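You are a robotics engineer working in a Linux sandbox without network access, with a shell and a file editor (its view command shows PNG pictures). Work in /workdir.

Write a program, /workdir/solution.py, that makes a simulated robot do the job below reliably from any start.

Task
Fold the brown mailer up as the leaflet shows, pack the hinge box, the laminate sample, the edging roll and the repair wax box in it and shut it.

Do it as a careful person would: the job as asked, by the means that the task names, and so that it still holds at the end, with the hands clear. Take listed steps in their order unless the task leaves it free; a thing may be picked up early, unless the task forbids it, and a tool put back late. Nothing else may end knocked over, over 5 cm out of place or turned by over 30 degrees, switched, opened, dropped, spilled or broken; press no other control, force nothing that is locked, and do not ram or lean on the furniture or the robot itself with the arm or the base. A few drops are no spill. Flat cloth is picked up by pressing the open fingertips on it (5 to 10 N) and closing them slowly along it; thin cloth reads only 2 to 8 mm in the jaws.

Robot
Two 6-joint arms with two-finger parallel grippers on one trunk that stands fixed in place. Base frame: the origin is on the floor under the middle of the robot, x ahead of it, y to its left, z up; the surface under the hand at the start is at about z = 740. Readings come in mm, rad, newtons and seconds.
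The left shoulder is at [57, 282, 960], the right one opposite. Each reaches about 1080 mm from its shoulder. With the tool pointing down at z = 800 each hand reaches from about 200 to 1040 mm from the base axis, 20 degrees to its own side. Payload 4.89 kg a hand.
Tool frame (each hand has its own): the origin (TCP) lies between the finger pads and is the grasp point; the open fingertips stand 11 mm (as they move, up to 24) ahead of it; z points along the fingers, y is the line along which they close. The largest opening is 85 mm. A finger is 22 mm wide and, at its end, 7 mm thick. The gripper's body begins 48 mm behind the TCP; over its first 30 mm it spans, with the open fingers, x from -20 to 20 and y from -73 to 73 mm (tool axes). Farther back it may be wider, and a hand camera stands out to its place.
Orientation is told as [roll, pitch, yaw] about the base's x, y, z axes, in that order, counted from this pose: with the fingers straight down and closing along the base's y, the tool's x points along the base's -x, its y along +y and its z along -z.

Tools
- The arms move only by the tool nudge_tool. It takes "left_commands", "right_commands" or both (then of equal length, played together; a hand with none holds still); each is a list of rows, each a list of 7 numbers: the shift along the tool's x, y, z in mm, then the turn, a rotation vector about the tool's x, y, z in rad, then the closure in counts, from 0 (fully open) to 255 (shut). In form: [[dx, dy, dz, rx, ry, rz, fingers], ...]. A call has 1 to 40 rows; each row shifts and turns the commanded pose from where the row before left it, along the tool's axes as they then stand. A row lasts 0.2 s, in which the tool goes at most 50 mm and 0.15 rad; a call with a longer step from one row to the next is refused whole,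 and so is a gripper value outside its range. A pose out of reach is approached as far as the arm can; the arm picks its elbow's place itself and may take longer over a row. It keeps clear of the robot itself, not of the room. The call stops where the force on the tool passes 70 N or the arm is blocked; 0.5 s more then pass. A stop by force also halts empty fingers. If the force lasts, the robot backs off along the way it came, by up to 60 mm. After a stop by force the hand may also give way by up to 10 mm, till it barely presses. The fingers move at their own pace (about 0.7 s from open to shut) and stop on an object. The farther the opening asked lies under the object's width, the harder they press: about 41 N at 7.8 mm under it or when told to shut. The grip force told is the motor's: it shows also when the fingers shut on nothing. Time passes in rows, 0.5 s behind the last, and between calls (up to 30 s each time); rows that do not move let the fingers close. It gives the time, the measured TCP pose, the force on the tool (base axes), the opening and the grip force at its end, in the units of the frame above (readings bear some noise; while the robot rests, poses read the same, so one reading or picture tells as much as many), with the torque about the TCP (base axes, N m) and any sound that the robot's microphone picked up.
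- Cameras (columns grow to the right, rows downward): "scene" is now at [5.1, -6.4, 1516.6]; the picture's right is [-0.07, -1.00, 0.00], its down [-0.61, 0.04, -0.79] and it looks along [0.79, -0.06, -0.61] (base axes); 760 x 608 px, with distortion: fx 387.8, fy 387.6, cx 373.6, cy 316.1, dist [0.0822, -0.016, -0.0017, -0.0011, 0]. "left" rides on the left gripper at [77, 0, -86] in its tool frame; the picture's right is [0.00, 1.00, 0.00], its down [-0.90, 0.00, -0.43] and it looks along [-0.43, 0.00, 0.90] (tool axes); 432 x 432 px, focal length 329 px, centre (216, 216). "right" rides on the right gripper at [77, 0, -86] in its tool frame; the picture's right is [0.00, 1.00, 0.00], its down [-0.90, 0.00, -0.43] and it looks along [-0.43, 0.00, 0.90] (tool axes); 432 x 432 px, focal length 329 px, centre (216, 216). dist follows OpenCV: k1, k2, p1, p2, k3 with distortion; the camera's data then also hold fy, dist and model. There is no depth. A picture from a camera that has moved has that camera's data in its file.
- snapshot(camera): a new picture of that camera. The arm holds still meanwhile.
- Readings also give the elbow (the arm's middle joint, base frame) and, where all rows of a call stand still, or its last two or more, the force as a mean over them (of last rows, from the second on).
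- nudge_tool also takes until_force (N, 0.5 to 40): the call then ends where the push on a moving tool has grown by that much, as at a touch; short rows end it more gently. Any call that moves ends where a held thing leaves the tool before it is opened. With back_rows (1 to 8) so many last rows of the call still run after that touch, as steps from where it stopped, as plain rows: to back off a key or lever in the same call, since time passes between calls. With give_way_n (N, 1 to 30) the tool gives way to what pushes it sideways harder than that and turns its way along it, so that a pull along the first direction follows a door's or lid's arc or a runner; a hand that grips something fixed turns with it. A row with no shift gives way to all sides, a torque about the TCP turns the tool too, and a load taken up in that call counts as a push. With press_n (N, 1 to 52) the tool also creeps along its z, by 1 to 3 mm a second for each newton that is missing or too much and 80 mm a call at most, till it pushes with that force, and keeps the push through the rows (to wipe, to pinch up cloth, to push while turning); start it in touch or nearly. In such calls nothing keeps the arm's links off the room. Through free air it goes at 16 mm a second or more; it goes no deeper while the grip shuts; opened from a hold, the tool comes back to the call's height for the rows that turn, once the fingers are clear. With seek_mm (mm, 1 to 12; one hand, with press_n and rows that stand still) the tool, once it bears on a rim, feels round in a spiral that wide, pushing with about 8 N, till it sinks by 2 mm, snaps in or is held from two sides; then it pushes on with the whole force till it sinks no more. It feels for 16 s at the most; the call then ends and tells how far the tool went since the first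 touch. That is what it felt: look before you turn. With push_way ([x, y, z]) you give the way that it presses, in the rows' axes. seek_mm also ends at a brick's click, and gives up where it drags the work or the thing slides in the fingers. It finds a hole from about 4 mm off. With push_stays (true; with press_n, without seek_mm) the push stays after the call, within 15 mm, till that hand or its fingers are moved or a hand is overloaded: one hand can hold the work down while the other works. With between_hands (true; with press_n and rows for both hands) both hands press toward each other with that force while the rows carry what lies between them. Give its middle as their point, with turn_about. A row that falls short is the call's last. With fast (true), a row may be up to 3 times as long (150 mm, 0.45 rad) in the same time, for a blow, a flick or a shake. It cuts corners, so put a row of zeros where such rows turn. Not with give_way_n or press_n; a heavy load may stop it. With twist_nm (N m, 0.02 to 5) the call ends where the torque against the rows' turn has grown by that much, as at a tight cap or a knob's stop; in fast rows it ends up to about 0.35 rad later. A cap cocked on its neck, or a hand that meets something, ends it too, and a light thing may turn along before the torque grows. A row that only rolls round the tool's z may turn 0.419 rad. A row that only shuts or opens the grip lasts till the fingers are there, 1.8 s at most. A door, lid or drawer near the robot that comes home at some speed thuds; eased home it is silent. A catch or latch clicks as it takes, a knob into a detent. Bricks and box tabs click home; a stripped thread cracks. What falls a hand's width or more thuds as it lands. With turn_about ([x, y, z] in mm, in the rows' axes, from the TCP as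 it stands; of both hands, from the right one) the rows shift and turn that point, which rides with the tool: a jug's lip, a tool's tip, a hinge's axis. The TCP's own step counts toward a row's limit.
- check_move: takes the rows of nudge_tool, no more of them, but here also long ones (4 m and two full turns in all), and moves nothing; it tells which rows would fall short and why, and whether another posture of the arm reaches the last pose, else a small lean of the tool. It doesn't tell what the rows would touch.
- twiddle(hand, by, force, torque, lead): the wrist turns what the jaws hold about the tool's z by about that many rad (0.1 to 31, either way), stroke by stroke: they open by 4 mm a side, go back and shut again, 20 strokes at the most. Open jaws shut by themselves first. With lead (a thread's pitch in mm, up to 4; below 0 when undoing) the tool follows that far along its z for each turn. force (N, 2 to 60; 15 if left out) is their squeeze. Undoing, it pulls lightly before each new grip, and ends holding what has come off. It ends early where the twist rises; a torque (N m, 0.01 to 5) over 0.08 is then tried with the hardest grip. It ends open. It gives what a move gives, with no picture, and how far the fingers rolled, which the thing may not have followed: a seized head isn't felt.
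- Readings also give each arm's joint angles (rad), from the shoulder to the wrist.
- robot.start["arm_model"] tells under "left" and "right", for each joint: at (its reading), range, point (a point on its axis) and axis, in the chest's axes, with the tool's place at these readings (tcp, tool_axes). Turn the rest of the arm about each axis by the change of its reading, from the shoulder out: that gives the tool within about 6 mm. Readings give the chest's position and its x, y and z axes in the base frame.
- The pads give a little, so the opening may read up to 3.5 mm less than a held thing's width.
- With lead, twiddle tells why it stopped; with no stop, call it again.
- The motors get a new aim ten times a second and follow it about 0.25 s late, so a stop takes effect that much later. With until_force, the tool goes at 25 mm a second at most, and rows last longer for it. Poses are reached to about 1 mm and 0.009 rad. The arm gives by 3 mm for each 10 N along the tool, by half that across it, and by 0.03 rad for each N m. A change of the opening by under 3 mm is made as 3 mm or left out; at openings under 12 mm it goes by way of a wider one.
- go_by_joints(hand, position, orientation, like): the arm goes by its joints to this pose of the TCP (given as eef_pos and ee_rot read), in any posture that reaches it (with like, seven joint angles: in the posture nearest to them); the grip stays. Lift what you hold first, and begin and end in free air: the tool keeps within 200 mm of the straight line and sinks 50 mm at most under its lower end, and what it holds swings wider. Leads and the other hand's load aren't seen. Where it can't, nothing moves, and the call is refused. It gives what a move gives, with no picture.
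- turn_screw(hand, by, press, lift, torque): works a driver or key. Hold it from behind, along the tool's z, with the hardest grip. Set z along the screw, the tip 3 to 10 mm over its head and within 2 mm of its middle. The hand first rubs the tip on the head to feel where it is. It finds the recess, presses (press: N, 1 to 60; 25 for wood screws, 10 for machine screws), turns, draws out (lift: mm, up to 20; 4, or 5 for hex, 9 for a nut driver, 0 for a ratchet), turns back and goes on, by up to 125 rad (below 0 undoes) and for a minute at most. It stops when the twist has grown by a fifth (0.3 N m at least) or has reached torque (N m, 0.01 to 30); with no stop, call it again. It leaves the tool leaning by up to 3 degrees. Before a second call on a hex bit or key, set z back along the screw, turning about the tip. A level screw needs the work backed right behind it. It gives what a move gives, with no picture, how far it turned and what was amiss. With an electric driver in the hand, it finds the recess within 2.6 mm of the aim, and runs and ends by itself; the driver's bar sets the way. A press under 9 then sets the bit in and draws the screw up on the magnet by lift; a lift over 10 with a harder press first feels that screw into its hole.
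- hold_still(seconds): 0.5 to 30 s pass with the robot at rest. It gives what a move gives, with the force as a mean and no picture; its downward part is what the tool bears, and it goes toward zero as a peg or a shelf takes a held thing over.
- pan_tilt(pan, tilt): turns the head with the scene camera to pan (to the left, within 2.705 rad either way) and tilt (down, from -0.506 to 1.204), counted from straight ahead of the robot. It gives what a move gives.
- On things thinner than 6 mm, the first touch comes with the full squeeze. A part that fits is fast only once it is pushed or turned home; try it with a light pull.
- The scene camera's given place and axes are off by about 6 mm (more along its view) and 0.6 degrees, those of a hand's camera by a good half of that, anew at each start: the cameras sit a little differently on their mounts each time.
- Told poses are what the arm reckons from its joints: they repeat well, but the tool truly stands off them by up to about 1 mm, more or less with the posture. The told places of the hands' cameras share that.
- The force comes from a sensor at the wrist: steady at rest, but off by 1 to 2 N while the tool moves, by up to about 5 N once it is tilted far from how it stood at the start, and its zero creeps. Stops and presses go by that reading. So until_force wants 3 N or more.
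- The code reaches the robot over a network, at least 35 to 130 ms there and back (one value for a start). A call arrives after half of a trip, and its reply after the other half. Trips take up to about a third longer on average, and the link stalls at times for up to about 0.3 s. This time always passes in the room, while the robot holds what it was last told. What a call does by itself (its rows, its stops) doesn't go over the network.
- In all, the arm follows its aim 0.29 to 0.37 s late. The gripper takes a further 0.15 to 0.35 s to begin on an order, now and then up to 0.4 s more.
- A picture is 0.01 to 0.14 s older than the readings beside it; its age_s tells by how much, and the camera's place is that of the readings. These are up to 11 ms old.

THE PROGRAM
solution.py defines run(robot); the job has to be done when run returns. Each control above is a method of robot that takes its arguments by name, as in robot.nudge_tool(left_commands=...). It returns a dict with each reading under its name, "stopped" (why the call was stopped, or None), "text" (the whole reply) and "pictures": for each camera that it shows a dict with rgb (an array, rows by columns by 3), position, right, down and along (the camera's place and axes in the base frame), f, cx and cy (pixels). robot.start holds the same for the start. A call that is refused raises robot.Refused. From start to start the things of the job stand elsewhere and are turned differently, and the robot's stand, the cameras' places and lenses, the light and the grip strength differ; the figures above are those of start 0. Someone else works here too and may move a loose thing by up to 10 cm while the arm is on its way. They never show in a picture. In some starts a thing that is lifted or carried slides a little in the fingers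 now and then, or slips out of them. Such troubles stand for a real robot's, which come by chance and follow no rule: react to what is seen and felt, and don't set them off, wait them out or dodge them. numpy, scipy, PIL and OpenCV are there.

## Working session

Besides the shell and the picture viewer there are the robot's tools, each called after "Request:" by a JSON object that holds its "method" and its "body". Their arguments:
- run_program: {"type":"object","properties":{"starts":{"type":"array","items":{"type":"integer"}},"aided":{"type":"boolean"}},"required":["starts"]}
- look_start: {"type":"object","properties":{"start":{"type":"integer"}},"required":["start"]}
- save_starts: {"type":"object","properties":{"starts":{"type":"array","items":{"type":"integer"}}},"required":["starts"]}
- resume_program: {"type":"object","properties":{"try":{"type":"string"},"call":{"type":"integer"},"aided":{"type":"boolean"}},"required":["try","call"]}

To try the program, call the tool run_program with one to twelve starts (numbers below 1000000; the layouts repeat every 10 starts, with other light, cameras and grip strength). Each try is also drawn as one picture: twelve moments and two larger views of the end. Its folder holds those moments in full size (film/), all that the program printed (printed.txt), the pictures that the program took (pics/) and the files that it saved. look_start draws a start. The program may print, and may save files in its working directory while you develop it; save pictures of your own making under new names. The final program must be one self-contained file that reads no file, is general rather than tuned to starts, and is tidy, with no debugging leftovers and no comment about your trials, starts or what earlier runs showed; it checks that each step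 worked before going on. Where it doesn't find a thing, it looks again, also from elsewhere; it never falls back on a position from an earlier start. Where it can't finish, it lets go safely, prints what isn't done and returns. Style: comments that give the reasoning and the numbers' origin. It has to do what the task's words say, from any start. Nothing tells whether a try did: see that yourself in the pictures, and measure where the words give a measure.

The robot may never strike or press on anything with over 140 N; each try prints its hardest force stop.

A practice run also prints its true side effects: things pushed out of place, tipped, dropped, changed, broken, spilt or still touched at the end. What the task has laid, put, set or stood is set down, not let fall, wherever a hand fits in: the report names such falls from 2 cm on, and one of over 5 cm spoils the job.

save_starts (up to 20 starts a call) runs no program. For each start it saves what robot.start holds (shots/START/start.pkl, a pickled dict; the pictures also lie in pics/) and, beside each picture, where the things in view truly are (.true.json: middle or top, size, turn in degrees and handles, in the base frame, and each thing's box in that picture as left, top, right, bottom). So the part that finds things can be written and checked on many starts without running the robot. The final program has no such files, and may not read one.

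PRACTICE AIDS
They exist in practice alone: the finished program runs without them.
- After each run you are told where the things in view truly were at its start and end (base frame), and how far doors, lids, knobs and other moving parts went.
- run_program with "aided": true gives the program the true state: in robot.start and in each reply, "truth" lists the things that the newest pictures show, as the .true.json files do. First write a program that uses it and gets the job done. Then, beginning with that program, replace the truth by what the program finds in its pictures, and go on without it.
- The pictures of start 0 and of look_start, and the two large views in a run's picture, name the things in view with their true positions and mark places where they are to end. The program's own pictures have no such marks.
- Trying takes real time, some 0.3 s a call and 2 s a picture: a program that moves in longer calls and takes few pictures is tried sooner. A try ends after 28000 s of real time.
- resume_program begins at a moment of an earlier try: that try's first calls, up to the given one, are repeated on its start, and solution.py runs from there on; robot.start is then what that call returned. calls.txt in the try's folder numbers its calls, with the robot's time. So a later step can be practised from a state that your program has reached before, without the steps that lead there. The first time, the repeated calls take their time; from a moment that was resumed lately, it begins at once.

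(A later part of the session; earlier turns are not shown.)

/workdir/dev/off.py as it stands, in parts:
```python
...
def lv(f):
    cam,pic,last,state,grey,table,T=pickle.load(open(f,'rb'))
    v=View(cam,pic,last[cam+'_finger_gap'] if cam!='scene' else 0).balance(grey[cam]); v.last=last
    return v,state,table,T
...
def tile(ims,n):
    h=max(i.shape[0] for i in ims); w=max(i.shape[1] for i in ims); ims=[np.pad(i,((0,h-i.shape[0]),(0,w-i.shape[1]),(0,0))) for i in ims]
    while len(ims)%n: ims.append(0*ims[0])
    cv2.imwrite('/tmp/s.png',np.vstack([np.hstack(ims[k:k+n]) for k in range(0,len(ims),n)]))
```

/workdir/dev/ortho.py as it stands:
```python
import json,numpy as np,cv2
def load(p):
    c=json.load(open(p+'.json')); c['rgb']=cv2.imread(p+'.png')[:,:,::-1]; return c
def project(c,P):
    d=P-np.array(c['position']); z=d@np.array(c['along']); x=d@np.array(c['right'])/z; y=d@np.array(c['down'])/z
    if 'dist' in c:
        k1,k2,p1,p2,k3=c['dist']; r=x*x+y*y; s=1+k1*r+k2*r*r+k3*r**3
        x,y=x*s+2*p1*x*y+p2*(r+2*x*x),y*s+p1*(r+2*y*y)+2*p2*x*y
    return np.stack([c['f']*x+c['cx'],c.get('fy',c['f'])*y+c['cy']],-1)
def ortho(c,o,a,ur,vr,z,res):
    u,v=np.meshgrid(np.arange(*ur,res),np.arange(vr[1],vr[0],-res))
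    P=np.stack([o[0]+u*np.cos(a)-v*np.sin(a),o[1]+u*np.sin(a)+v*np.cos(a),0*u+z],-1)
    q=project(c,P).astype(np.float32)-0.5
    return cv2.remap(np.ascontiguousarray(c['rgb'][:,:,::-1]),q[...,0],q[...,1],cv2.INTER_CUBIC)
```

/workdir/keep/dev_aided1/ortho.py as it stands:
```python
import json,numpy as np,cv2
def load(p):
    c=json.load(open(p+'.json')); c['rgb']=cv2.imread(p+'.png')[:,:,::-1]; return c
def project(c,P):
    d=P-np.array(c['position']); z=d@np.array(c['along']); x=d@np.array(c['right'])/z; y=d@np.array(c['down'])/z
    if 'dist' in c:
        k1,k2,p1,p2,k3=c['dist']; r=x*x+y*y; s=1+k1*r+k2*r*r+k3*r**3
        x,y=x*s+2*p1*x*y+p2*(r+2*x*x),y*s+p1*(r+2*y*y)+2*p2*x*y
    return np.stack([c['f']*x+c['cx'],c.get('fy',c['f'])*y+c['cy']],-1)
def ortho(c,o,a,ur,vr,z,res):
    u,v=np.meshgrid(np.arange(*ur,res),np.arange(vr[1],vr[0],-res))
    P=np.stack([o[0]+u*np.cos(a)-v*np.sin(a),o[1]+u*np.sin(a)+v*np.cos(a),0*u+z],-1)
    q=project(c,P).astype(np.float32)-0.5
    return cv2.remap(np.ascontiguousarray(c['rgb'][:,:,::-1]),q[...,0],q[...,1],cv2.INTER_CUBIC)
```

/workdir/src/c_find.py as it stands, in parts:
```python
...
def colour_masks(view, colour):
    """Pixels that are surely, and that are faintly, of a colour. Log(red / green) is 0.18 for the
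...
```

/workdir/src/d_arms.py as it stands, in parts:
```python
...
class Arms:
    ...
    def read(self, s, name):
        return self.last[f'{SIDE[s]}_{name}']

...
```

View /workdir/runs/044_start0/film.png

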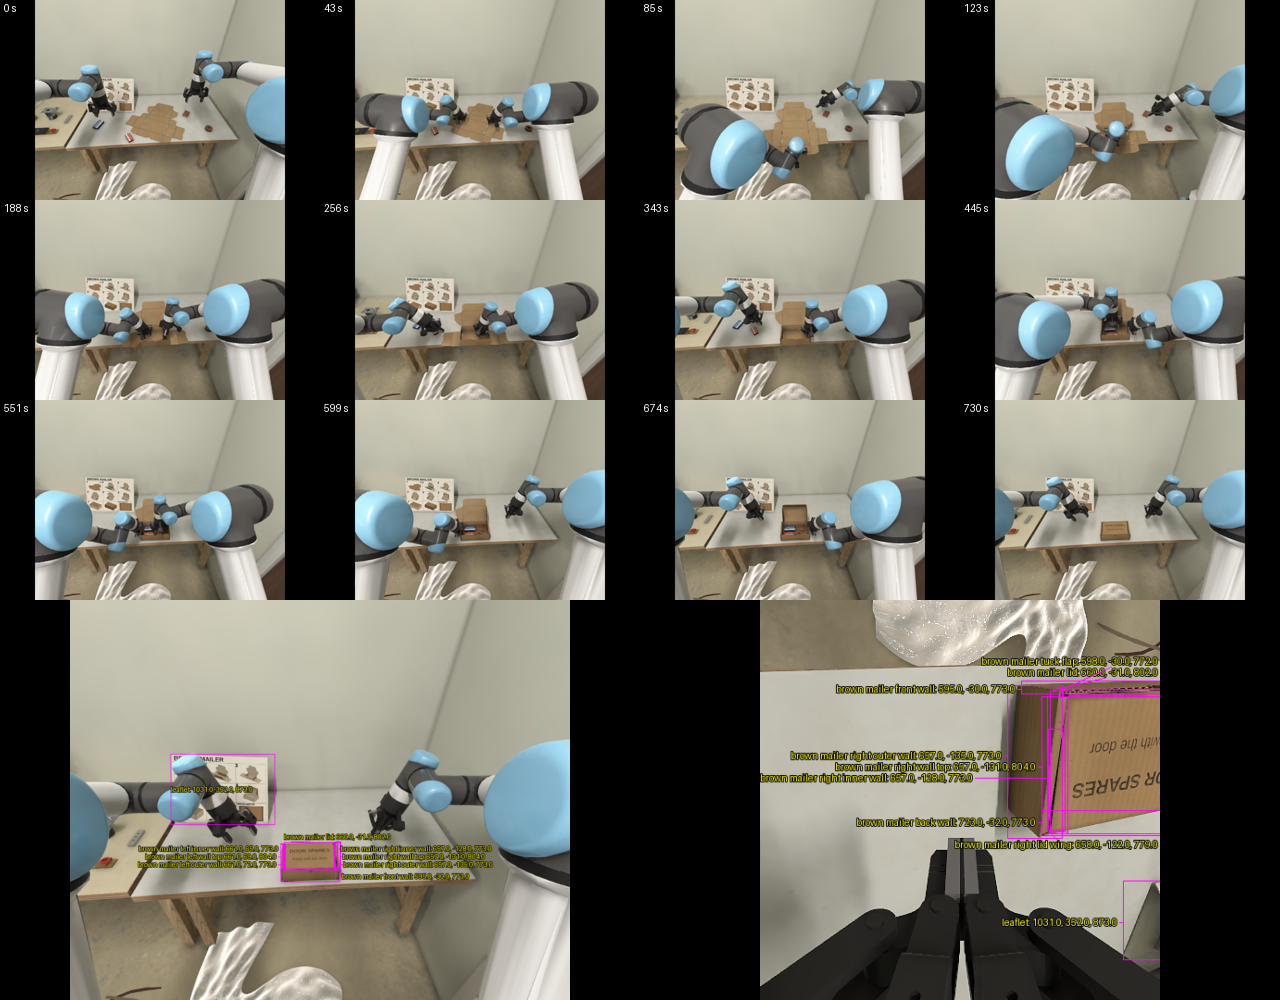

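```bash
cd /workdir; grep '##' runs/044_start1/log.txt | cut -c1-200; sed -n '/step square/,$p' runs/044_start1/log.txt | cut -c1-200 | head -36
```

```text
#### step survey after call 0
4 t=2 ## locate_blank table [614.6, -91.0] frame err [5.9, 2.1] 0.2 at [0.1, 98.6] -21.7
13 t=16 ## calibrate table [614.6, -91.0] frame err [1.6, -0.2] -0.2 at [0.5, 98.8] -21.8
13 ## survey edgin [315, 205, 9] err [-1.1, -1.9] 0 tilt 0 misfit 0.9
13 ## survey hinge [-334, 15, 9] err [-4.2, 0.2] 1.2 tilt 0 misfit 3.1
13 ## survey repai [-408, -168, 8] err [-3.3, 1.4] 1.2 tilt 0 misfit 2.8
13 ## survey lamin [208, 318, 9] err [-4.5, -1.2] -1.8 tilt 0 misfit 1.3
#### step lay after call 13
## way [[790.0, -108.0, -112.0], [705.0, -81.0, -90.0]]
16 ## spot hinge hinge [-334, 15, 9] err [0.0, 1.0] -0.7 tilt 0 misfit 0.6
19 ## spot hinge hinge [-334, 15, 9] err [-0.8, 1.3] -0.8 tilt 0 misfit 0.9
33 t=40 ## locate_blank table [624.6, -81.2] frame err [2.0, -0.1] -0.3 at [10.1, 88.7] -21.7
41 t=56 ## locate_blank table [624.6, -81.2] frame err [1.5, -0.4] -0.3 at [-5.5, 13.6] -4.7
49 t=68 ## locate_blank table [624.6, -81.2] frame err [1.2, -0.4] -0.3 at [-2.8, 3.5] -1.0
57 t=79 ## locate_blank table [624.6, -81.2] frame err [0.9, -0.7] -0.2 at [-1.6, 1.3] -0.3
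66 t=93 ## calibrate table [624.6, -81.2] frame err [-1.8, -0.5] -0.4 at [-1.6, 1.3] -0.3
70 t=96 ## locate_blank table [624.6, -81.2] frame err [0.6, -0.2] -0.2 at [-1.6, 1.3] -0.3
#### step back after call 70
80 t=116 ## look [173] frame err [0.6, 0.1] -0.3 at [-3.3, -2.8] 0.8 bw=12/12 l=5/6 rlw=54/54
91 t=146 ## look [257] frame err [-0.2, -0.5] -0.8 at [-3.6, -4.6] 0.5 bw=91/89 lbe=-44/-44 l=-28/-25 rbe=-44/-44 rlw=34/32
#### step hold after call 91
96 t=153 ## look [242] frame err [-0.0, -0.6] -0.9 at [-3.6, -4.5] 0.7 bw=90/89 lbe=-44/-44 l=-27/-25 rlw=34/32
#### step front after call 96
104 t=175 ## look [258] frame err [-0.1, -1.0] -0.8 at [-3.6, -3.5] 1.1 bw=89/89 fw=94/94 lbe=-44/-44 lfe=-44/-44 l=-26/-25 rlw=34/32
#### step rbe after call 104
112 t=197 ## look [282] frame err [-0.2, -0.7] -0.7 at [-3.4, -3.6] 1.0 bw=84/83 fw=94/94 lbe=-44/-44 lfe=-44/-44 l=-27/-25 rbe=87/86
#### step rfe after call 112
120 t=215 ## look [264] frame err [-0.3, -1.1] -0.8 at [-3.4, -3.6] 1.0 bw=84/83 fw=94/83 lbe=-44/-44 lfe=-44/-44 l=-26/-25 rbe=86/86 rfe=90/88
#### step swap after call 120
126 t=220 ## look [374] frame err [-0.3, -0.9] -0.7 at [-4.9, -4.6] 1.0 lfe=-44/-44 rbe=86/86 rfe=90/88 rlw=33/32
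131 t=226 ## look [233] frame err [-1.0, -2.9] -1.3 at [-4.7, -4.6] 1.1 bw=81/83 fw=94/83 lbe=-43/-44 l=-25/-25 rbe=85/86 rfe=90/88 rlw=33/32
#### step lbe after call 131
139 t=247 ## look [259] frame err [-1.2, -0.3] -0.7 at [-4.7, -4.5] 1.3 bw=79/80 fw=94/83 lbe=89/85 l=-24/-25 rbe=85/86 rfe=90/88 rlw=33/32
#### step lfe after call 139
147 t=265 ## look [281] frame err [-1.5, -1.3] -1.1 at [-4.7, -4.6] 1.3 bw=78/80 fw=94/85 lbe=89/85 lfe=90/88 l=-24/-25 rbe=85/86 rfe=90/88 rlw=33/32
#### step square after call 147
156 t=281 ## look [226] frame err [-1.1, -1.3] -0.5 at [-3.3, 1.5] -5.2 bw=84/74 fw=92/92 lbe=88/85 lfe=90/87 l=-24/-26 rbe=84/86 rfe=90/88 rlw=33/32
#### step lroll after call 156
    p.say('#### step',name,'after call',p.n); f()
#### step square after call 147
148 square_walls:1186 L[-62,-94,45]F[0,2,0] R[22,15,2]F[1,-3,35] | [1,1,1]y1 bw=80 fw=85 lbe=85 lfe=88 l=-25 rbe=86 rfe=88
149 square_walls:1187 L[-62,-73,45]F[0,0,-1] R[22,15,2]F[1,-3,35] | [1,2,1]y1 bw=80 fw=92 lbe=85 lfe=88 l=-25 rbe=86 rfe=88
150 square_walls:1188 L[-133,143,141]F[-16,6,5] R[25,17,2]F[8,1,34] | [3,7,1]y-5 bw=92 fw=92 lbe=85 lfe=87 llw=-7 l=-30 rbe=86 rfe=88
151 square_walls:1191 L[-128,79,147]F[-3,3,2] R[25,17,2]F[10,2,34] | [3,7,1]y-5 bw=92 fw=92 lbe=85 lfe=87 llw=39 l=-26 rbe=86 rfe=88
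152 square_walls:1192 L[-202,134,143]F[0,2,1] R[25,17,2]F[10,1,34] | [3,7,1]y-5 bw=74 fw=92 lbe=85 lfe=87 llw=16 l=-26 rbe=86 rfe=88
153 square_walls:1193 L[-202,-40,138]F[0,2,1] R[25,17,2]F[10,2,34] | [3,7,1]y-5 bw=74 fw=92 lbe=85 lfe=87 l=-26 rbe=86 rfe=88 rlw=32
154 stand_by:1098 L[-222,-10,158]F[0,1,0] R[25,17,2]F[8,1,35] | [3,7,1]y-5 bw=74 fw=92 lbe=85 lfe=87 l=-26 rbe=86 rfe=88 rlw=32
156 t=281 ## look [226] frame err [-1.1, -1.3] -0.5 at [-3.3, 1.5] -5.2 bw=84/74 fw=92/92 lbe=88/85 lfe=90/87 l=-24/-26 rbe=84/86 rfe=90/88 rlw=33/32
#### step lroll after call 156
157 roll_side:1211 L[-155,-100,-29]F[0,1,0] R[22,13,2]F[7,1,35] | [1,1,1]y1 bw=74 fw=92 lbe=85 lfe=87 rbe=86 rfe=88
158 roll_side:1212 L[-154,-64,-29]F[-1,-11,1] R[22,14,2]F[8,2,34] | [1,1,1]y1 bw=74 fw=92 lbe=85 lfe=87 rbe=86 rfe=88
159 roll_side:1213 L[-116,-61,45]F[-3,2,-1] R[21,14,2]F[6,3,35] | [0,2,1]y-0 bw=74 fw=92 lbe=88 lfe=90 low=86 rbe=86 rfe=88
160 roll_side:1214 L[-144,-24,111]F[-3,-6,2] R[19,14,2]F[2,6,33] | [-6,15,1]y-13 bw=74 fw=92 lbe=85 lfe=89 liw=5 low=77 lwt=5 rbe=86 rfe=88
161 roll_side:1216 L[-145,-26,114]F[-3,-6,-2]g55/0 R[19,14,2]F[2,7,33] | [-6,17,1]y-14 bw=74 fw=92 lbe=90 lfe=90 liw=5 low=90 lwt=6 rbe=86 rfe=88
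162 roll_side:1217 L[-89,-25,65]F[-3,-10,3]g59/0 R[19,16,2]F[0,11,31] | [-7,24,1]y-18 bw=74 fw=92 lbe=92 lfe=90 liw=13 low=87 lwt=54 rbe=86 rfe=87
163 roll_side:1219 L[-95,-9,25]F[14,-7,16]g38/16 R[19,12,2]F[0,3,33] | [-11,30,1]y-26 bw=76 fw=88 lbe=86 lfe=89 liw=40 low=80 lwt=58 rbe=86 rfe=87
164 roll_side:1223 L[-96,-9,25]F[14,-7,16]g38/16 R[18,12,2]F[-1,3,33] | [-11,30,1]y-26 bw=76 fw=87 lbe=86 lfe=88 liw=40 low=80 lwt=58 rbe=85 rfe=87
165 roll_side:1225 L[-96,-8,25]F[13,-12,44]g38/16 R[18,12,2]F[-2,5,31] | [-11,30,1]y-26 bw=76 fw=88 lbe=87 lfe=89 liw=40 low=80 lwt=58 rbe=85 rfe=87
166 roll_side:1225 L[-96,-7,25]F[11,-16,54]g38/16 R[18,12,2]F[-2,5,31] | [-11,31,1]y-26 bw=76 fw=88 lbe=87 lfe=89 liw=40 low=80 lwt=58 rbe=85 rfe=87
167 roll_side:1228 L[-96,-8,25]F[5,-3,3]g36/16 R[18,12,2]F[-1,2,34] | [-11,31,1]y-26 bw=76 fw=88 lbe=86 lfe=89 liw=40 low=80 lwt=58 rbe=85 rfe=87
168 roll_side:1232 L[-96,-9,26]F[1,-2,0]g35/15 R[18,12,2]F[-1,2,34] | [-11,31,1]y-26 bw=76 fw=88 lbe=86 lfe=89 liw=40 low=80 lwt=58 rbe=85 rfe=87
169 roll_side:1233 L[-98,-9,26]F[6,-2,0]g35/15 R[18,12,2]F[-1,2,34] | [-11,31,1]y-27 bw=76 fw=85 lbe=86 lfe=88 liw=39 low=80 lwt=58 rbe=85 rfe=87
170 roll_side:1223 L[-99,-10,26]F[8,-3,0]g35/14 R[18,12,2]F[-2,2,33] | [-11,32,1]y-27 bw=76 fw=84 lbe=85 lfe=88 liw=19 low=49 lwt=31 rbe=85 rfe=87
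171 roll_side:1225 L[-98,-8,26]F[7,-8,28]g35/14 R[18,12,2]F[-2,4,32] | [-11,32,1]y-27 bw=76 fw=85 lbe=85 lfe=88 liw=19 low=49 lwt=31 rbe=84 rfe=87
172 roll_side:1225 L[-98,-6,25]F[6,-7,37]g35/15 R[18,12,2]F[-2,4,32] | [-11,32,1]y-27 bw=76 fw=86 lbe=85 lfe=88 liw=19 low=49 lwt=31 rbe=84 rfe=87
173 roll_side:1225 L[-98,-6,25]F[4,-9,48]g35/15 R[18,12,2]F[-2,5,31] | [-11,32,1]y-28 bw=76 fw=86 lbe=85 lfe=88 liw=19 low=49 lwt=31 rbe=84 rfe=87
174 roll_side:1225 L[-98,-6,25]F[2,-12,56]g35/15 R[18,12,2]F[-2,5,30] | [-11,32,1]y-28 bw=76 fw=87 lbe=85 lfe=88 liw=19 low=49 lwt=31 rbe=84 rfe=87
175 roll_side:1228 L[-99,-7,25]F[4,-2,2]g35/15 R[18,12,2]F[-2,2,33] | [-11,32,1]y-28 bw=76 fw=86 lbe=85 lfe=88 liw=19 low=49 lwt=31 rbe=84 rfe=87
176 roll_side:1232 L[-98,-7,26]F[1,-1,1]g35/14 R[18,12,2]F[-1,2,33] | [-11,32,1]y-28 bw=76 fw=87 lbe=85 lfe=88 liw=19 low=49 lwt=31 rbe=84 rfe=87
177 roll_side:1233 L[-99,-8,25]F[3,-2,1]g35/14 R[18,12,2]F[-1,2,33] | [-11,32,1]y-28 bw=76 fw=84 lbe=85 lfe=88 liw=19 low=49 lwt=31 rbe=84 rfe=87
178 roll_side:1223 L[-100,-9,25]F[6,-3,1]g35/13 R[18,13,2]F[-2,2,33] | [-11,32,1]y-28 bw=76 fw=83 lbe=85 lfe=88 liw=19 low=49 lwt=31 rbe=84 rfe=87
179 roll_side:1225 L[-99,-8,25]F[6,-8,29]g35/14 R[18,12,2]F[-2,4,32] | [-12,32,1]y-28 bw=76 fw=84 lbe=85 lfe=88 liw=19 low=49 lwt=31 rbe=84 rfe=87
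180 roll_side:1225 L[-99,-6,25]F[6,-8,37]g35/15 R[18,12,2]F[-2,4,32] | [-12,32,1]y-28 bw=76 fw=86 lbe=85 lfe=88 liw=19 low=49 lwt=31 rbe=84 rfe=87
181 roll_side:1225 L[-99,-5,25]F[5,-7,45]g35/16 R[18,12,2]F[-3,5,31] | [-12,32,1]y-28 bw=76 fw=87 lbe=85 lfe=88 liw=19 low=49 lwt=31 rbe=84 rfe=87
182 roll_side:1225 L[-98,-4,25]F[4,-9,56]g35/16 R[18,12,2]F[-3,5,31] | [-12,32,1]y-28 bw=76 fw=88 lbe=85 lfe=88 liw=19 low=49 lwt=31 rbe=84 rfe=87
```

```bash
cd /workdir && sed -n '/step square/,/step lroll/p' runs/044_start0/log.txt | cut -c1-200; sed -n '/step rroll/,$p' runs/044_start0/log.txt | grep '##' | cut -c1-220; cat dev/col.py | head -100
```

```text
#### step square after call 139
140 square_walls:1186 L[-60,-95,46]F[0,1,2] R[21,14,3]F[-1,-3,36] | [0,1,1]y-0 bw=80 fw=82 lbe=86 lfe=88 l=-24 rbe=89 rfe=87 rlw=33
141 square_walls:1187 L[-60,-73,47]F[1,-2,1] R[21,14,3]F[-1,-2,35] | [0,1,1]y-0 bw=80 fw=92 lbe=86 lfe=88 l=-24 rbe=89 rfe=87
142 square_walls:1188 L[-126,141,139]F[0,0,0] R[22,15,3]F[4,2,35] | [1,3,1]y-2 bw=88 fw=92 lbe=86 lfe=88 l=-28 rbe=89 rfe=87 rlw=33
143 square_walls:1191 L[-126,78,146]F[1,3,0] R[22,15,3]F[2,2,35] | [1,3,1]y-2 bw=92 fw=92 lbe=86 lfe=88 llw=10 l=-5 rbe=89 rfe=87 rlw=33
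144 square_walls:1192 L[-201,135,144]F[1,1,-1] R[22,15,3]F[3,1,35] | [1,3,1]y-2 bw=92 fw=92 lbe=86 lfe=88 l=-17 rbe=89 rfe=87 rlw=33
145 square_walls:1193 L[-201,-41,138]F[1,1,-1] R[22,15,3]F[3,2,35] | [1,3,1]y-2 bw=92 fw=92 lbe=86 lfe=88 l=-17 rbe=89 rfe=87 rlw=33
146 stand_by:1098 L[-221,-10,159]F[1,0,0] R[22,15,3]F[2,2,35] | [1,3,1]y-2 bw=92 fw=92 lbe=86 lfe=88 l=-17 rbe=89 rfe=87 rlw=33
148 t=257 ## look [263] frame err [-0.0, -1.3] 0.2 at [-3.8, 0.2] -1.0 bw=94/92 fw=92/92 lbe=88/86 lfe=90/88 l=-21/-17 rbe=87/89 rfe=90/87 rlw=35/33
#### step lroll after call 148
#### step rroll after call 183
207 t=358 ## look [467] frame err [0.9, -1.5] 0.5 at [-2.0, 44.9] -0.8 liw=90/87 low=89/90 lwt=90/92 l=-21/-23 rbe=88/90 riw=90/85 rlw=0/-4 row=89/90 rwt=90/94
#### step p1 after call 207
214 ## spot hinge hinge [-450, 110, 9] err [-1.7, -0.0] 0.7 tilt 0 misfit 0.6
217 ## spot hinge hinge [-450, 110, 9] err [-1.7, 0.8] 0.5 tilt 0 misfit 0.7
230 ## spot hinge hinge [-441, 104, 9] err [-1.1, 0.8] 0.3 tilt 0 misfit 0.5
233 ## spot hinge hinge [-441, 104, 9] err [-0.8, 1.4] 0.1 tilt 0 misfit 0.8
252 ## in_tray hinge hinge [-41, 37, 12] err [-0.6, 1.4] 0.1 tilt 0 misfit 1.2
#### step p2 after call 252
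256 ## spot repai repai [-309, 36, 8] err [-1.5, 0.9] 0.6 tilt 0 misfit 0.5
259 ## spot repai repai [-309, 36, 8] err [-1.1, 2.0] 0.6 tilt 0 misfit 0.9
278 ## in_tray repai repai [-50, -18, 11] err [-3.7, 1.1] -0.4 tilt 0 misfit 2.3
#### step p3 after call 278
289 ## spot lamin lamin [287, 201, 9] err [0.0, 0.4] -0.1 tilt 0 misfit 0.8
292 ## spot lamin lamin [287, 201, 9] err [-0.2, 1.1] -0.1 tilt 0 misfit 0.7
306 ## spot lamin None
313 ## spot lamin lamin [193, -5, 9] err [-1.4, -0.1] 0.8 tilt 0 misfit 0.8
316 ## spot lamin lamin [193, -5, 9] err [-2.3, 0.2] 0.7 tilt 0 misfit 0.8
335 ## in_tray lamin None
#### step p4 after call 335
339 ## spot edgin edgin [423, 22, 9] err [0.2, 0.4] 0 tilt 0 misfit 1.0
342 ## spot edgin edgin [423, 22, 9] err [0.8, 1.1] 0 tilt 0 misfit 1.8
355 ## in_tray edgin None
#### step rwing after call 355
360 t=564 ## look [419] frame err [0.8, -1.2] 0.3 at [-1.9, 43.4] -0.8 bw=88/89 fw=92/90 liw=90/88 low=89/90 lwt=90/92 l=-21/-23 rlw=0/-4 row=89/90 rwt=90/94
375 t=599 ## look [434] frame err [0.6, -1.2] 0.2 at [-1.9, 44.0] -0.8 bw=90/89 fw=92/90 liw=90/88 low=90/90 lwt=90/92 l=-23/-24 rlw=93/93 row=89/90 rwt=90/94
#### step lwing after call 375
384 t=614 ## look [438] frame err [0.4, -0.4] 0.2 at [-1.9, 44.0] -0.8 bw=89/89 fw=92/90 low=89/90 lwt=89/92 l=-23/-24 riw=90/86 rlw=92/93 row=89/90 rwt=90/94
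399 t=650 ## look [486] frame err [0.1, -0.6] 0.3 at [-1.9, 44.2] -1.0 bw=88/89 fw=91/90 llw=94/94 low=89/90 lwt=89/92 l=-22/-23 riw=90/86 rlw=92/93 row=89/90 rwt=90/94
#### step flap after call 399
410 t=674 ## look [476] frame err [0.5, -0.6] 0.5 at [-2.1, 44.2] -1.2 bw=89/90 fw=91/90 llw=94/94 low=89/90 lwt=89/92 l=-18/-17 riw=90/86 rlw=92/93 row=90/90 rwt=90/94
#### step lower after call 410
421 t=696 ## look [431] frame err [0.6, -0.8] 0.4 at [-2.5, 44.2] -1.0 bw=92/91 fw=91/90 llw=94/94 lwt=89/92 l=32/33 riw=90/85 rlw=92/93 row=89/90 rwt=90/94 tf=59/56
#### step shut after call 421
431 t=721 ## look [422] frame err [0.6, -0.4] 0.4 at [-2.5, 44.2] -1.0 bw=91/91 fw=91/89 low=89/90 lwt=89/92 l=89/91 riw=90/85 rlw=92/93 row=89/90 rwt=90/94 tf=90/88
#### step end after call 431
438 t=729 ## look [619] bw=91/91 fw=91/89 liw=90/88 llw=94/94 low=89/90 lwt=89/92 l=89/91 riw=90/86 rlw=92/93 row=89/90 rwt=89/94 tf=90/88
"""offline clearance model: gripper surface points against card panels"""
import numpy as np, cv2, math
from lib1 import *
from kin import ARMS
def boxpts(c,h,R=np.eye(3),s=3.5):
    ax=[np.linspace(-a,a,max(2,int(2*a/s)+1)) for a in h]; P=[]
    for k in range(3):
        g=np.meshgrid(*[ax[i] if i!=k else np.array([-h[k],h[k]]) for i in range(3)]); P.append(np.stack([x.ravel() for x in g],1))
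    return np.vstack(P)@R.T+c
def link(a,b,hx,t):
    a=np.array([0,*a]);b=np.array([0,*b]); d=b-a; L=np.linalg.norm(d); z=d/L; R=np.stack([U,np.cross(z,U),z],1)
    return boxpts((a+b)/2,(hx,t,L/2+t*0.7),R)
def cyl(c,axis,r,h,s=6):
    axis=unit(axis); x=unit(np.cross(axis,[.3,.5,.81])); y=np.cross(axis,x)
    a,t=np.meshgrid(np.arange(0,6.28,s/r),np.linspace(-h,h,int(2*h/s)+2)); a=a.ravel();t=t.ravel()
    return c+np.outer(np.cos(a)*r,x)+np.outer(np.sin(a)*r,y)+np.outer(t,axis)
def ext(gap): return math.sqrt(56.8**2-(gap/2-5.4)**2)-43+10.6
_c={}
def hand(gap):
    if gap in _c: return _c[gap]
    Z=-138.4; a=math.radians(40.8)-math.asin((gap/2-5.4)/56.8)
    def r(y,z): return y*math.cos(a)-z*math.sin(a), y*math.sin(a)+z*math.cos(a)
    e=ext(gap); parts={}
    pad=boxpts([0,gap/2+3.5,e-19],(11,3.5,19),s=2)
    k0=np.array([30.6,54.9+Z]); k1=k0+r(31.5,-3.8); k2=k0+r(37.6,43.3); i0=np.array([12.7,61.4+Z]); i1=np.array([gap/2+7.3,e-45])
    fin=np.vstack([boxpts([0,gap/2+9,e-24],(7.5,3,18),s=2),link(i1,k2,7.5,6),link((gap/2+10,e-25),k2,7.5,4)])
    lk=np.vstack([link(k0,k1,13,6),link(k1,k2,13.5,6),link(i0,i1,19.5,5)])
    m=np.array([1,-1,1])
    parts['pad']=np.vstack([pad,pad*m]); parts['fin']=np.vstack([fin,fin*m]); parts['link']=np.vstack([lk,lk*m])
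    parts['body']=np.vstack([boxpts([0,0,-66],(20,25,18)),boxpts([0,0,-95],(30,38,12)),cyl(np.array([0,0,-200.]),W,42,95),boxpts([-45,0,-104],(10,18,18))])
    Rc=rot(V,-25.5); parts['cam']=np.vstack([boxpts(np.array([77,0,-86])-Rc@[0,0,12],(22,22,13),Rc),boxpts([55,0,-118],(25,15,5))])
    _c[gap]=parts; return parts
def mirror(p): return [(-u,v) for u,v in p]
EARF=[(100,-67.5),(159.5,-67.5),(159.5,-109.5),(135,-123),(100,-125.5)]
PAN={ # name: (parent, hinge point, axis, outline in flat coordinates)
 'base':(None,None,None,[(-103.4,-64),(103.4,-64),(103.4,64),(-103.4,64)]),
 'fw':('base',(0,-64),-U,[(-100,-64),(100,-64),(100,-127.3),(-100,-127.3)]),
 'bw':('base',(0,64),U,[(-100,64),(100,64),(100,127),(-100,127)]),
 'l':('bw',(0,127),U,[(-92.2,127),(92.2,127),(92.2,251.7),(-92.2,251.7)]),
 'tf':('l',(0,251.7),U,[(-87.5,251.7),(87.5,251.7),(87.5,288),(82,302),(68,308),(-68,308),(-82,302),(-87.5,288)])}
for s,n in ((1,'r'),(-1,'l')):
    f=(lambda p:p) if s>0 else mirror
    PAN[n+'fe']=('fw',(100*s,0),-V*s,f(EARF)); PAN[n+'be']=('bw',(100*s,0),-V*s,f([(u,-v) for u,v in EARF]))
    PAN[n+'ow']=('base',(103.4*s,0),-V*s,f([(103.4,-65.5),(166.3,-65.5),(166.3,65.5),(103.4,65.5)]))
    PAN[n+'wt']=(n+'ow',(166.3*s,0),-V*s,f([(166.3,-61.5),(173.1,-61.5),(173.1,61.5),(166.3,61.5)]))
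    PAN[n+'iw']=(n+'wt',(173.1*s,0),-V*s,f([(173.1,-61.5),(233.7,-58.5),(233.7,58.5),(173.1,61.5)]))
    PAN[n+'lw']=('l',(92.2*s,0),-V*s,f([(92.2,128),(110,136),(132,155),(146.5,181),(146.5,225),(92.2,244)]))
def place(ang,R0_=np.eye(3),t0=np.zeros(3)):
    T={}
    for n,(par,h,ax,_) in PAN.items():
        if par is None: T[n]=(R0_,t0); continue
        Q=rot(ax,ang.get(n,0)); h=np.array([*h,1.5]); R,t=T[par]; T[n]=(R@Q,R@(h-Q@h)+t)
    return T
def polyd(q,poly):
    poly=np.array(poly,float); d=np.full(len(q),1e9); sg=[]
    for a,b in zip(poly,np.roll(poly,-1,0)):
        e=b-a; t=np.clip((q-a)@e/(e@e),0,1); d=np.minimum(d,np.linalg.norm(q-a-np.outer(t,e),axis=1)); sg.append(e[0]*(q-a)[:,1]-e[1]*(q-a)[:,0])
    sg=np.array(sg); return np.where((sg>=0).all(0)|(sg<=0).all(0),0,d)
def pts(F,pose,gap=0):
    p,R=pose; return {k:(P@R.T+p-F.o)@F.R for k,P in hand(gap).items()}
def clear(F,pose,ang,gap=0,lim=12,T=None):
    T=T or place(ang); out=[]
    for k,P in pts(F,pose,gap).items():
        for n,(R,t) in T.items():
            q=(P-t)@R; m=np.abs(q[:,2]-1.5)<lim+2
            if not m.any(): continue
            d=np.hypot(polyd(q[m,:2],PAN[n][3]),q[m,2]-1.5).min()-1.5
            if d<lim: out.append(f'{k}-{n}:{d:.0f}')
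        if P[:,2].min()<lim: out.append(f'{k}-table:{P[:,2].min():.0f}')
    return ' '.join(out)
def arm(h,pose,q=None):
    q,ok=ARMS[h].ik(*pose,q); t,R,P,A=ARMS[h].fk(q)
    caps=[(P[2],P[3],45),(P[3]+unit(P[3]-P[4])*15,P[4],45),(P[4]+unit(P[4]-P[5])*15,P[5],45),(P[5]-R[:,2]*15,t-R[:,2]*100,42)]
    return q,ok,caps
def capd(c1,c2):
    best=1e9
    for a,b,r in c1:
        A=np.linspace(a,b,15)
        for c,d,s in c2: best=min(best,np.linalg.norm(A[:,None]-np.linspace(c,d,15),axis=2).min()-r-s)
    return best
def hands(F,pl,pr,gl=0,gr=0):
    from scipy.spatial import cKDTree
    A=np.vstack(list(pts(F,pl,gl).values()));B=np.vstack(list(pts(F,pr,gr).values()))
    return cKDTree(A).query(B[::3])[0].min()
def report(F,h,pose,ang,gap=0,tag='',q=None,T=None):
    q,ok,caps=arm(h,pose,q); ymin=min(min(a[1],b[1])-r for a,b,r in caps); zmin=min(min(a[2],b[2])-r for a,b,r in caps)
    print(tag,'ok' if ok else 'NOIK',f'elb{q[2]:.2f} w2 {q[4]:.2f} w3 {q[5]:.2f} mg{ARMS[h].margin(q).min():.2f} y{ymin:.0f} z{zmin-740:.0f}',clear(F,pose,ang,gap,T=T)); return q
def draw(F,items,ang,name='/tmp/v.png',T=None):
    T=T or place(ang); ims=[]
    for ex,ey,oy in ((U,V,330),(U,W,520),(V,W,520)):
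        im=np.full((600,640,3),255,np.uint8); f=lambda P:np.stack([320+1.2*P@ex,oy+30-1.2*P@ey],-1).astype(np.int32)
        for pose,gap in items:
            for (k,P),c in zip(pts(F,pose,gap).items(),[(0,0,255),(0,120,0),(90,90,90),(170,170,170),(255,120,0)]):
                for x,y in f(P):
                    if 0<=x<640 and 0<=y<600: im[y,x]=c
        for n,(R,t) in T.items(): cv2.polylines(im,[f(np.array([[u,v,1.5] for u,v in PAN[n][3]])@R.T+t)],True,(30,90,160),1)
        ims.append(im)
    cv2.imwrite(name,np.hstack(ims))
```

```bash
cd /workdir && sed -n '/step p1/,/step rwing/p' runs/044_start0/log.txt | grep -v check | sed 's/|.*TEXT/TEXT/; s/| \(\[[^ ]*\).*/\1/' | cut -c1-190 | awk '$1<256 || ($1>292 && $1<336)'
```

```text
#### step p1 after call 207
208 hold_rim:1280 R[115,-11,98]F[-2,1,0] [-1,2,1]y-1
209 hold_rim:1281 R[107,-12,78]F[-2,1,1] [-1,2,1]y-1
210 hold_rim:1282 R[107,-12,65]F[-2,2,11] [-1,2,1]y-1
211 pack:1349 L[-263,-16,126]F[1,1,0] R[107,-12,65]F[-1,1,12] [-1,2,1]y-1
213 take:835 L[-450,106,160]F[1,0,0] R[107,-12,65]F[-1,1,11] [-1,2,1]y-1
214 ## spot hinge hinge [-450, 110, 9] err [-1.7, -0.0] 0.7 tilt 0 misfit 0.6
216 take:833 L[-451,106,55]F[1,0,1] R[107,-12,65]F[-2,1,12] [-1,2,1]y-1
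217 ## spot hinge hinge [-450, 110, 9] err [-1.7, 0.8] 0.5 tilt 0 misfit 0.7
218 take:848 L[-452,106,35]F[0,-1,1]g65/0 R[107,-12,65]F[-2,1,12] [-1,2,1]y-1
219 take:849 L[-452,106,8]F[1,0,1]g65/0 R[107,-12,65]F[-2,1,12] [-1,2,1]y-1
220 take:851 L[-452,106,4]F[1,1,2]g44/23 R[107,-12,65]F[-2,2,11] [-1,2,1]y-1
221 take:854 L[-452,106,18]F[0,0,-1]g44/23 R[107,-12,65]F[-2,2,11] [-1,2,1]y-1
222 put_in:1318 L[-389,64,63]F[0,0,1]g39/0 TEXT ['stopped in row 4 (left hand): the held thing left the tool; the commanded pose is now the measured one']
223 put_in:1318 R[107,-13,65]F[-1,5,10] [-1,1,2]y-1
224 pack:1357 L[-389,63,67]F[0,0,1]g39/0 R[107,-13,65]F[-2,5,10] [-1,1,1]y-1
225 pack:1357 L[-389,63,127]F[1,0,1]g39/0 R[107,-13,65]F[-1,4,11] [-1,1,1]y-1
226 pack:1358 L[-270,-15,126]F[1,0,1]g39/0 R[107,-13,65]F[-2,4,10] [-1,1,2]y-1
227 pack:1349 L[-270,-15,126]F[1,0,0]g39/0 R[107,-13,65]F[-1,4,11] [-1,1,1]y-1
229 take:835 L[-451,108,161]F[1,0,1] R[107,-13,65]F[-1,3,11] [-1,1,1]y-1
230 ## spot hinge hinge [-441, 104, 9] err [-1.1, 0.8] 0.3 tilt 0 misfit 0.5
232 take:833 L[-442,102,57]F[1,0,1] R[107,-13,65]F[-1,2,11] [-1,1,1]y-1
233 ## spot hinge hinge [-441, 104, 9] err [-0.8, 1.4] 0.1 tilt 0 misfit 0.8
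234 take:848 L[-442,103,36]F[1,0,1]g65/0 R[107,-13,65]F[-1,2,11] [-1,1,1]y-1
235 take:849 L[-442,102,10]F[1,0,1]g65/0 R[107,-13,65]F[-1,2,12] [-1,1,1]y-1
236 take:851 L[-442,102,6]F[1,0,1]g44/23 R[107,-14,65]F[-1,2,12] [-1,0,1]y-1
237 take:854 L[-442,103,20]F[1,0,-1]g44/24 R[107,-14,65]F[-1,2,11] [-1,0,1]y-1
238 put_in:1318 L[-270,-15,102]F[0,0,-1]g44/24 R[107,-14,65]F[-1,2,11] [-1,0,1]y-1
239 put_in:1319 L[-41,0,100]F[0,0,-1]g44/24 R[107,-14,65]F[-1,1,11] [-1,0,1]y-1
240 set_down:864 L[-42,0,30]F[0,-1,0]g44/24 R[107,-14,65]F[-1,1,12] [-1,0,1]y-1
241 set_down:865 L[-42,1,8]F[2,0,1]g44/23 R[107,-14,65]F[-1,1,12] [-1,0,1]y-1
242 set_down:867 L[-42,0,9]F[1,0,1]g50/0 R[107,-14,65]F[-1,2,11] [-1,0,1]y-1
243 set_down:868 L[-42,0,31]F[0,0,0]g50/0 R[107,-14,65]F[-1,2,11] [-1,0,1]y-1
244 put_in:1321 L[-42,1,91]F[1,0,0]g50/0 R[107,-14,65]F[-1,2,11] [-1,0,1]y-1
245 shove:1305 L[-42,-37,35]F[1,0,1]g15/0 R[107,-14,65]F[-1,2,12] [-1,0,1]y-1
246 shove:1306 L[-42,-37,11]F[1,0,1]g15/0 R[107,-14,65]F[-1,1,12] [-1,0,1]y-1
247 shove:1307 L[-42,1,11]F[1,-1,0]g15/0 R[106,-14,65]F[-2,2,11] [-1,1,1]y-1
248 shove:1308 L[-42,-2,14]F[0,0,0]g15/0 R[106,-14,65]F[-1,2,12] [-1,1,1]y-1
249 shove:1309 L[-42,-2,19]F[1,0,0]g15/0 R[106,-14,65]F[-1,1,11] [-1,1,1]y-1
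250 shove:1309 L[-41,-1,120]F[1,0,0]g15/0 R[106,-14,65]F[-1,2,12] [-1,1,1]y-1
251 peer:1329 L[-9,-10,120]F[1,0,0] R[106,-14,65]F[-1,1,12] [-1,1,1]y-1
252 ## in_tray hinge hinge [-41, 37, 12] err [-0.6, 1.4] 0.1 tilt 0 misfit 1.2
#### step p2 after call 252
253 pack:1349 L[-270,-15,139]F[1,0,0] R[106,-14,65]F[-1,2,12] [-1,1,1]y-1
255 take:835 L[-307,36,156]F[1,0,0] R[106,-14,65]F[-1,1,12] [-1,1,1]y-1
#### step p3 after call 278
293 take:848 L[-106,-14,65]F[-1,2,9] R[287,202,36]F[-1,-1,-1]g65/0 [-1,1,1]y-1
294 take:849 L[-106,-14,65]F[-1,2,10] R[287,201,8]F[-1,-1,0]g65/0 [-1,1,1]y-1
295 take:851 L[-106,-14,65]F[-1,2,10] R[287,201,4]F[-1,0,0]g45/24 [-1,1,1]y-1
296 take:854 L[-106,-14,65]F[-1,2,9] R[286,201,19]F[-1,0,-1]g45/24 [-1,1,1]y-1
297 put_in:1318 L[-106,-14,65]F[-1,2,9] R[270,-15,102]F[0,0,-1]g45/24 [-1,1,1]y-1
298 put_in:1319 L[-106,-14,66]F[-1,1,4] R[164,-7,100]F[0,-1,0]g40/0 TEXT ['heard: thud','stopped in row 9 (right hand): the held thing left the tool; the commanded pose is now the measured o
299 put_in:1319 L[-106,-14,65]F[0,3,12] [-1,1,1]y-1
300 pack:1357 L[-106,-14,65]F[0,3,12] R[164,-7,106]F[0,-1,-1]g40/0 [-1,1,1]y-1
301 pack:1357 L[-106,-14,65]F[-1,3,12] R[164,-7,127]F[-1,0,0]g40/0 [-1,1,1]y-1
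302 pack:1358 L[-106,-14,65]F[-1,3,12] R[270,-14,128]F[-1,0,-1]g40/0 [-1,1,1]y-1
303 pack:1349 L[-106,-14,65]F[0,3,12] R[270,-15,128]F[-1,0,0]g40/0 [-1,1,1]y-1
305 take:835 L[-106,-14,65]F[-1,3,12] R[286,201,161]F[-1,0,0] [-1,1,1]y-1
306 ## spot lamin None
307 take:838 L[-106,-14,65]F[0,3,12] R[286,201,161]F[-1,0,0] [-1,1,1]y-1
309 search:773 L[-106,-14,65]F[-1,3,12] R[292,-55,400]F[-1,-1,-1] [-1,1,1]y-1
312 take:835 L[-106,-14,65]F[-1,3,12] R[194,-7,162]F[-1,-1,-1] [-1,1,1]y-1
313 ## spot lamin lamin [193, -5, 9] err [-1.4, -0.1] 0.8 tilt 0 misfit 0.8
315 take:833 L[-106,-14,65]F[-1,3,12] R[193,-6,57]F[0,-1,0] [-1,1,1]y-1
316 ## spot lamin lamin [193, -5, 9] err [-2.3, 0.2] 0.7 tilt 0 misfit 0.8
317 take:848 L[-106,-14,65]F[-1,3,12] R[193,-8,37]F[0,-1,1]g65/0 [-1,1,1]y-1
318 take:849 L[-106,-14,65]F[0,3,12] R[192,-8,10]F[0,-1,0]g65/0 [-1,1,1]y-1
319 take:851 L[-106,-14,65]F[-1,3,12] R[193,-7,6]F[0,0,0]g45/24 [-1,1,1]y-1
320 take:854 L[-106,-14,65]F[-1,3,12] R[192,-8,21]F[-1,0,-1]g45/24 [-1,1,1]y-1
321 put_in:1318 L[-106,-14,65]F[-1,3,12] R[270,-15,103]F[0,-1,-1]g45/24 [-1,1,1]y-1
322 put_in:1319 L[-106,-14,65]F[0,3,12] R[46,-1,101]F[0,-1,-1]g45/24 [-1,1,1]y-1
323 set_down:864 L[-106,-14,65]F[-1,3,12] R[46,0,31]F[-1,0,0]g45/24 [-1,1,1]y-1
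324 set_down:865 L[-106,-14,65]F[0,3,12] R[46,-1,9]F[0,-1,4]g45/24 [-1,1,1]y-1
325 set_down:867 L[-106,-14,65]F[-1,2,12] R[46,-1,9]F[0,-1,0]g50/0 [-1,1,1]y-1
326 set_down:868 L[-106,-14,65]F[-1,2,12] R[47,0,31]F[0,-1,-1]g50/0 [-1,1,1]y-1
327 put_in:1321 L[-106,-14,65]F[-1,3,12] R[46,-1,91]F[0,-1,-1]g50/0 [-1,1,1]y-1
328 shove:1305 L[-106,-14,65]F[-1,2,12] R[47,-39,35]F[0,0,0]g15/0 [-1,1,1]y-1
329 shove:1306 L[-106,-14,65]F[-1,2,12] R[46,-39,12]F[0,-1,0]g15/0 [-1,1,1]y-1
330 shove:1307 L[-106,-14,65]F[-1,2,12] R[46,0,12]F[0,-1,0]g15/0 [-1,1,1]y-1
331 shove:1308 L[-106,-14,65]F[-1,2,12] R[46,-3,15]F[0,0,0]g15/0 [-1,1,1]y-1
332 shove:1309 L[-106,-14,65]F[-1,2,12] R[46,-3,21]F[0,0,-1]g15/0 [-1,1,1]y-1
333 shove:1309 L[-106,-14,65]F[-1,3,12] R[46,-4,122]F[0,-1,-1]g15/0 [-1,1,1]y-1
334 peer:1329 L[-106,-14,65]F[-1,3,12] R[10,-10,121]F[0,-1,0] [-1,1,1]y-1
335 ## in_tray lamin None
#### step p4 after call 335
#### step rwing after call 355
```

```bash
cd /workdir && cat > /tmp/v1.py <<'E'
exec(open('/workdir/dev/off.py').read())
ims=[]
for n in (252,278,335,355):
    v,state,table,T=lv(f'runs/044_start0/v{n:03d}.pkl')
    im=v.picture['rgb'][...,::-1].copy(); ims.append(im)
for n,c in ((252,'blue'),(278,'red'),(335,'brown'),(355,'brown')):
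    v,state,table,T=lv(f'runs/044_start0/v{n:03d}.pkl')
    su,fa=colour_masks(v,c); ims.append(np.dstack([fa*120+su*135]*3).astype(np.uint8))
tile(ims,4)
E
python3 /tmp/v1.py
```

```text
(no output)
```

View /tmp/s.png

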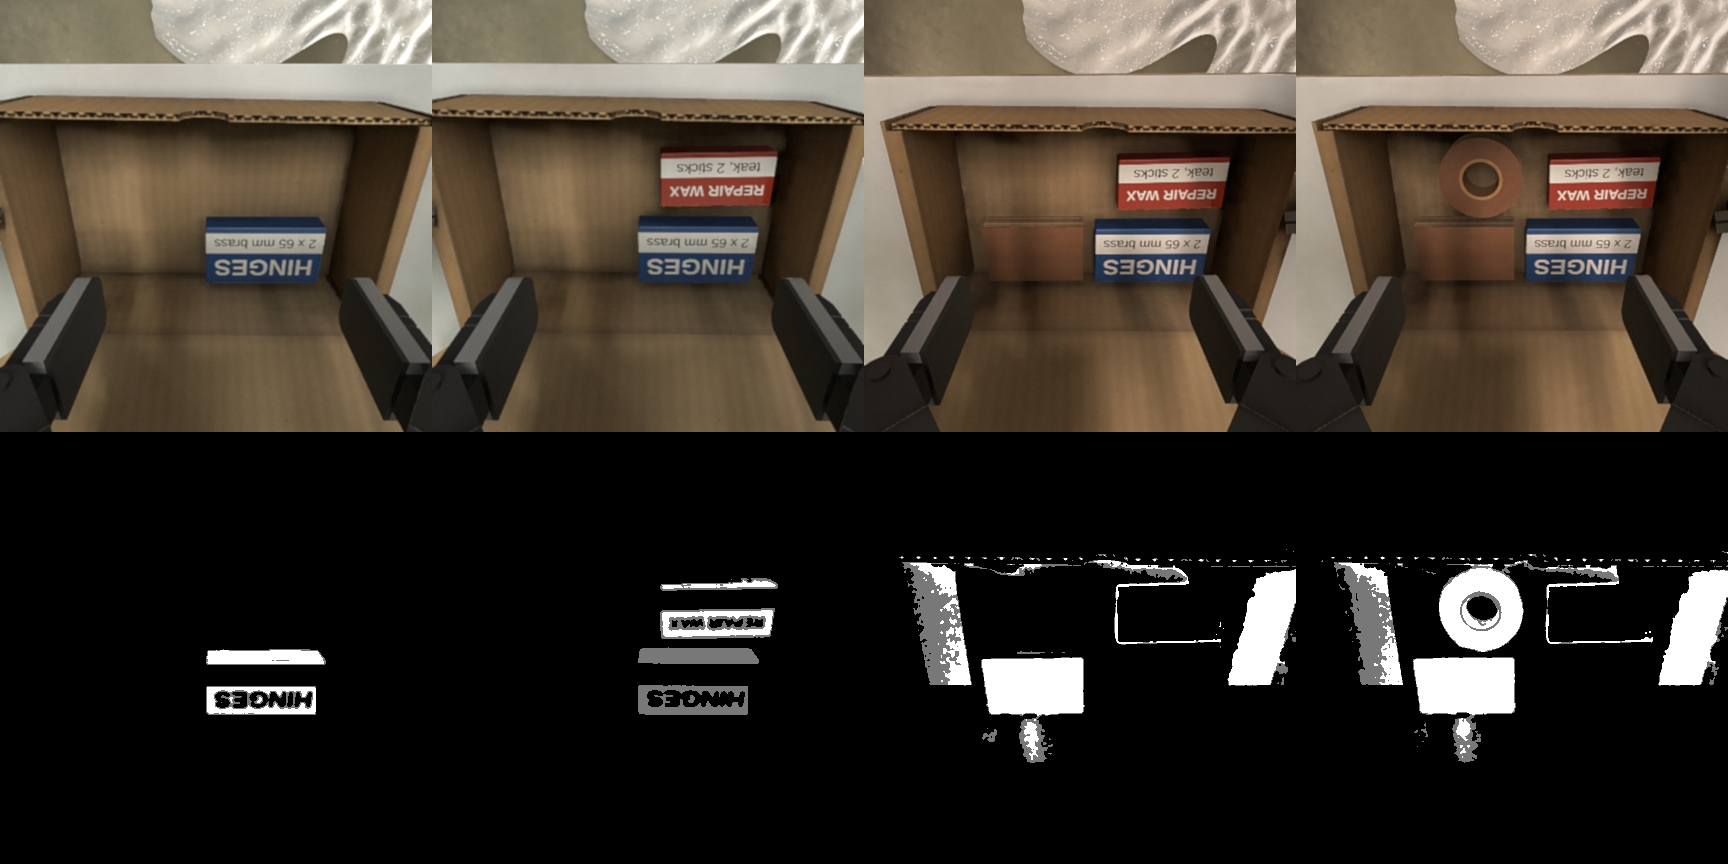

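```bash
cd /workdir && cat > /tmp/v1.py <<'E'
exec(open('/workdir/dev/off.py').read())
v,state,table,T=lv(f'runs/044_start0/v355.pkl')
for nm,(x0,y0,x1,y1) in dict(lam=(130,235,210,275),roll=(150,160,165,195),rwall=(390,150,420,230),lwall=(60,150,90,230),floor=(100,140,135,200),shadow=(160,290,175,320),back=(230,290,300,320),lid=(200,350,300,400),waxtop=(260,190,266,200),waxside=(255,154,350,158),hinge=(235,260,242,275),front=(100,108,300,118)).items():
    print(nm,*[f'{np.median(a[y0:y1,x0:x1]):.2f}±{np.std(a[y0:y1,x0:x1]):.2f}' for a in (v.light,v.warm,v.red,v.red-0.45*v.warm)])
ims=[]
import glob
for f in ('044_start0/v355','044_start0/v278','044_start0/v316','044_start0/v342','044_start1/v003','044_start1/v019'):
    v,state,table,T=lv(f'runs/{f}.pkl'); a=cv2.GaussianBlur(v.red-0.45*v.warm,(0,0),.7)
    ims+=[v.picture['rgb'][...,::-1].copy(),cv2.applyColorMap(np.uint8(np.clip((a+0.05)/0.2,0,1)*255),cv2.COLORMAP_JET)]
tile([i[:330] for i in ims],4)
E
python3 /tmp/v1.py
```

```text
lam -1.05±0.15 0.62±0.02 0.35±0.01 0.07±0.01
roll -0.91±0.06 0.56±0.02 0.33±0.01 0.08±0.01
rwall -1.62±0.18 0.78±0.07 0.33±0.02 -0.02±0.01
lwall -1.25±0.16 0.61±0.03 0.26±0.01 -0.01±0.01
floor -0.89±0.23 0.43±0.02 0.19±0.01 -0.00±0.01
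shadow -1.46±0.14 0.61±0.03 0.27±0.01 -0.00±0.01
back -0.94±0.12 0.41±0.02 0.18±0.01 -0.00±0.00
lid -0.67±0.21 0.44±0.02 0.19±0.01 -0.01±0.01
waxtop -0.30±0.31 0.41±0.29 0.36±0.23 0.18±0.10
waxside -2.13±0.27 1.15±0.12 0.91±0.12 0.40±0.07
hinge -0.92±0.39 -0.49±0.32 -0.18±0.16 0.02±0.02
front -0.67±0.05 0.48±0.04 0.21±0.01 -0.00±0.01
```

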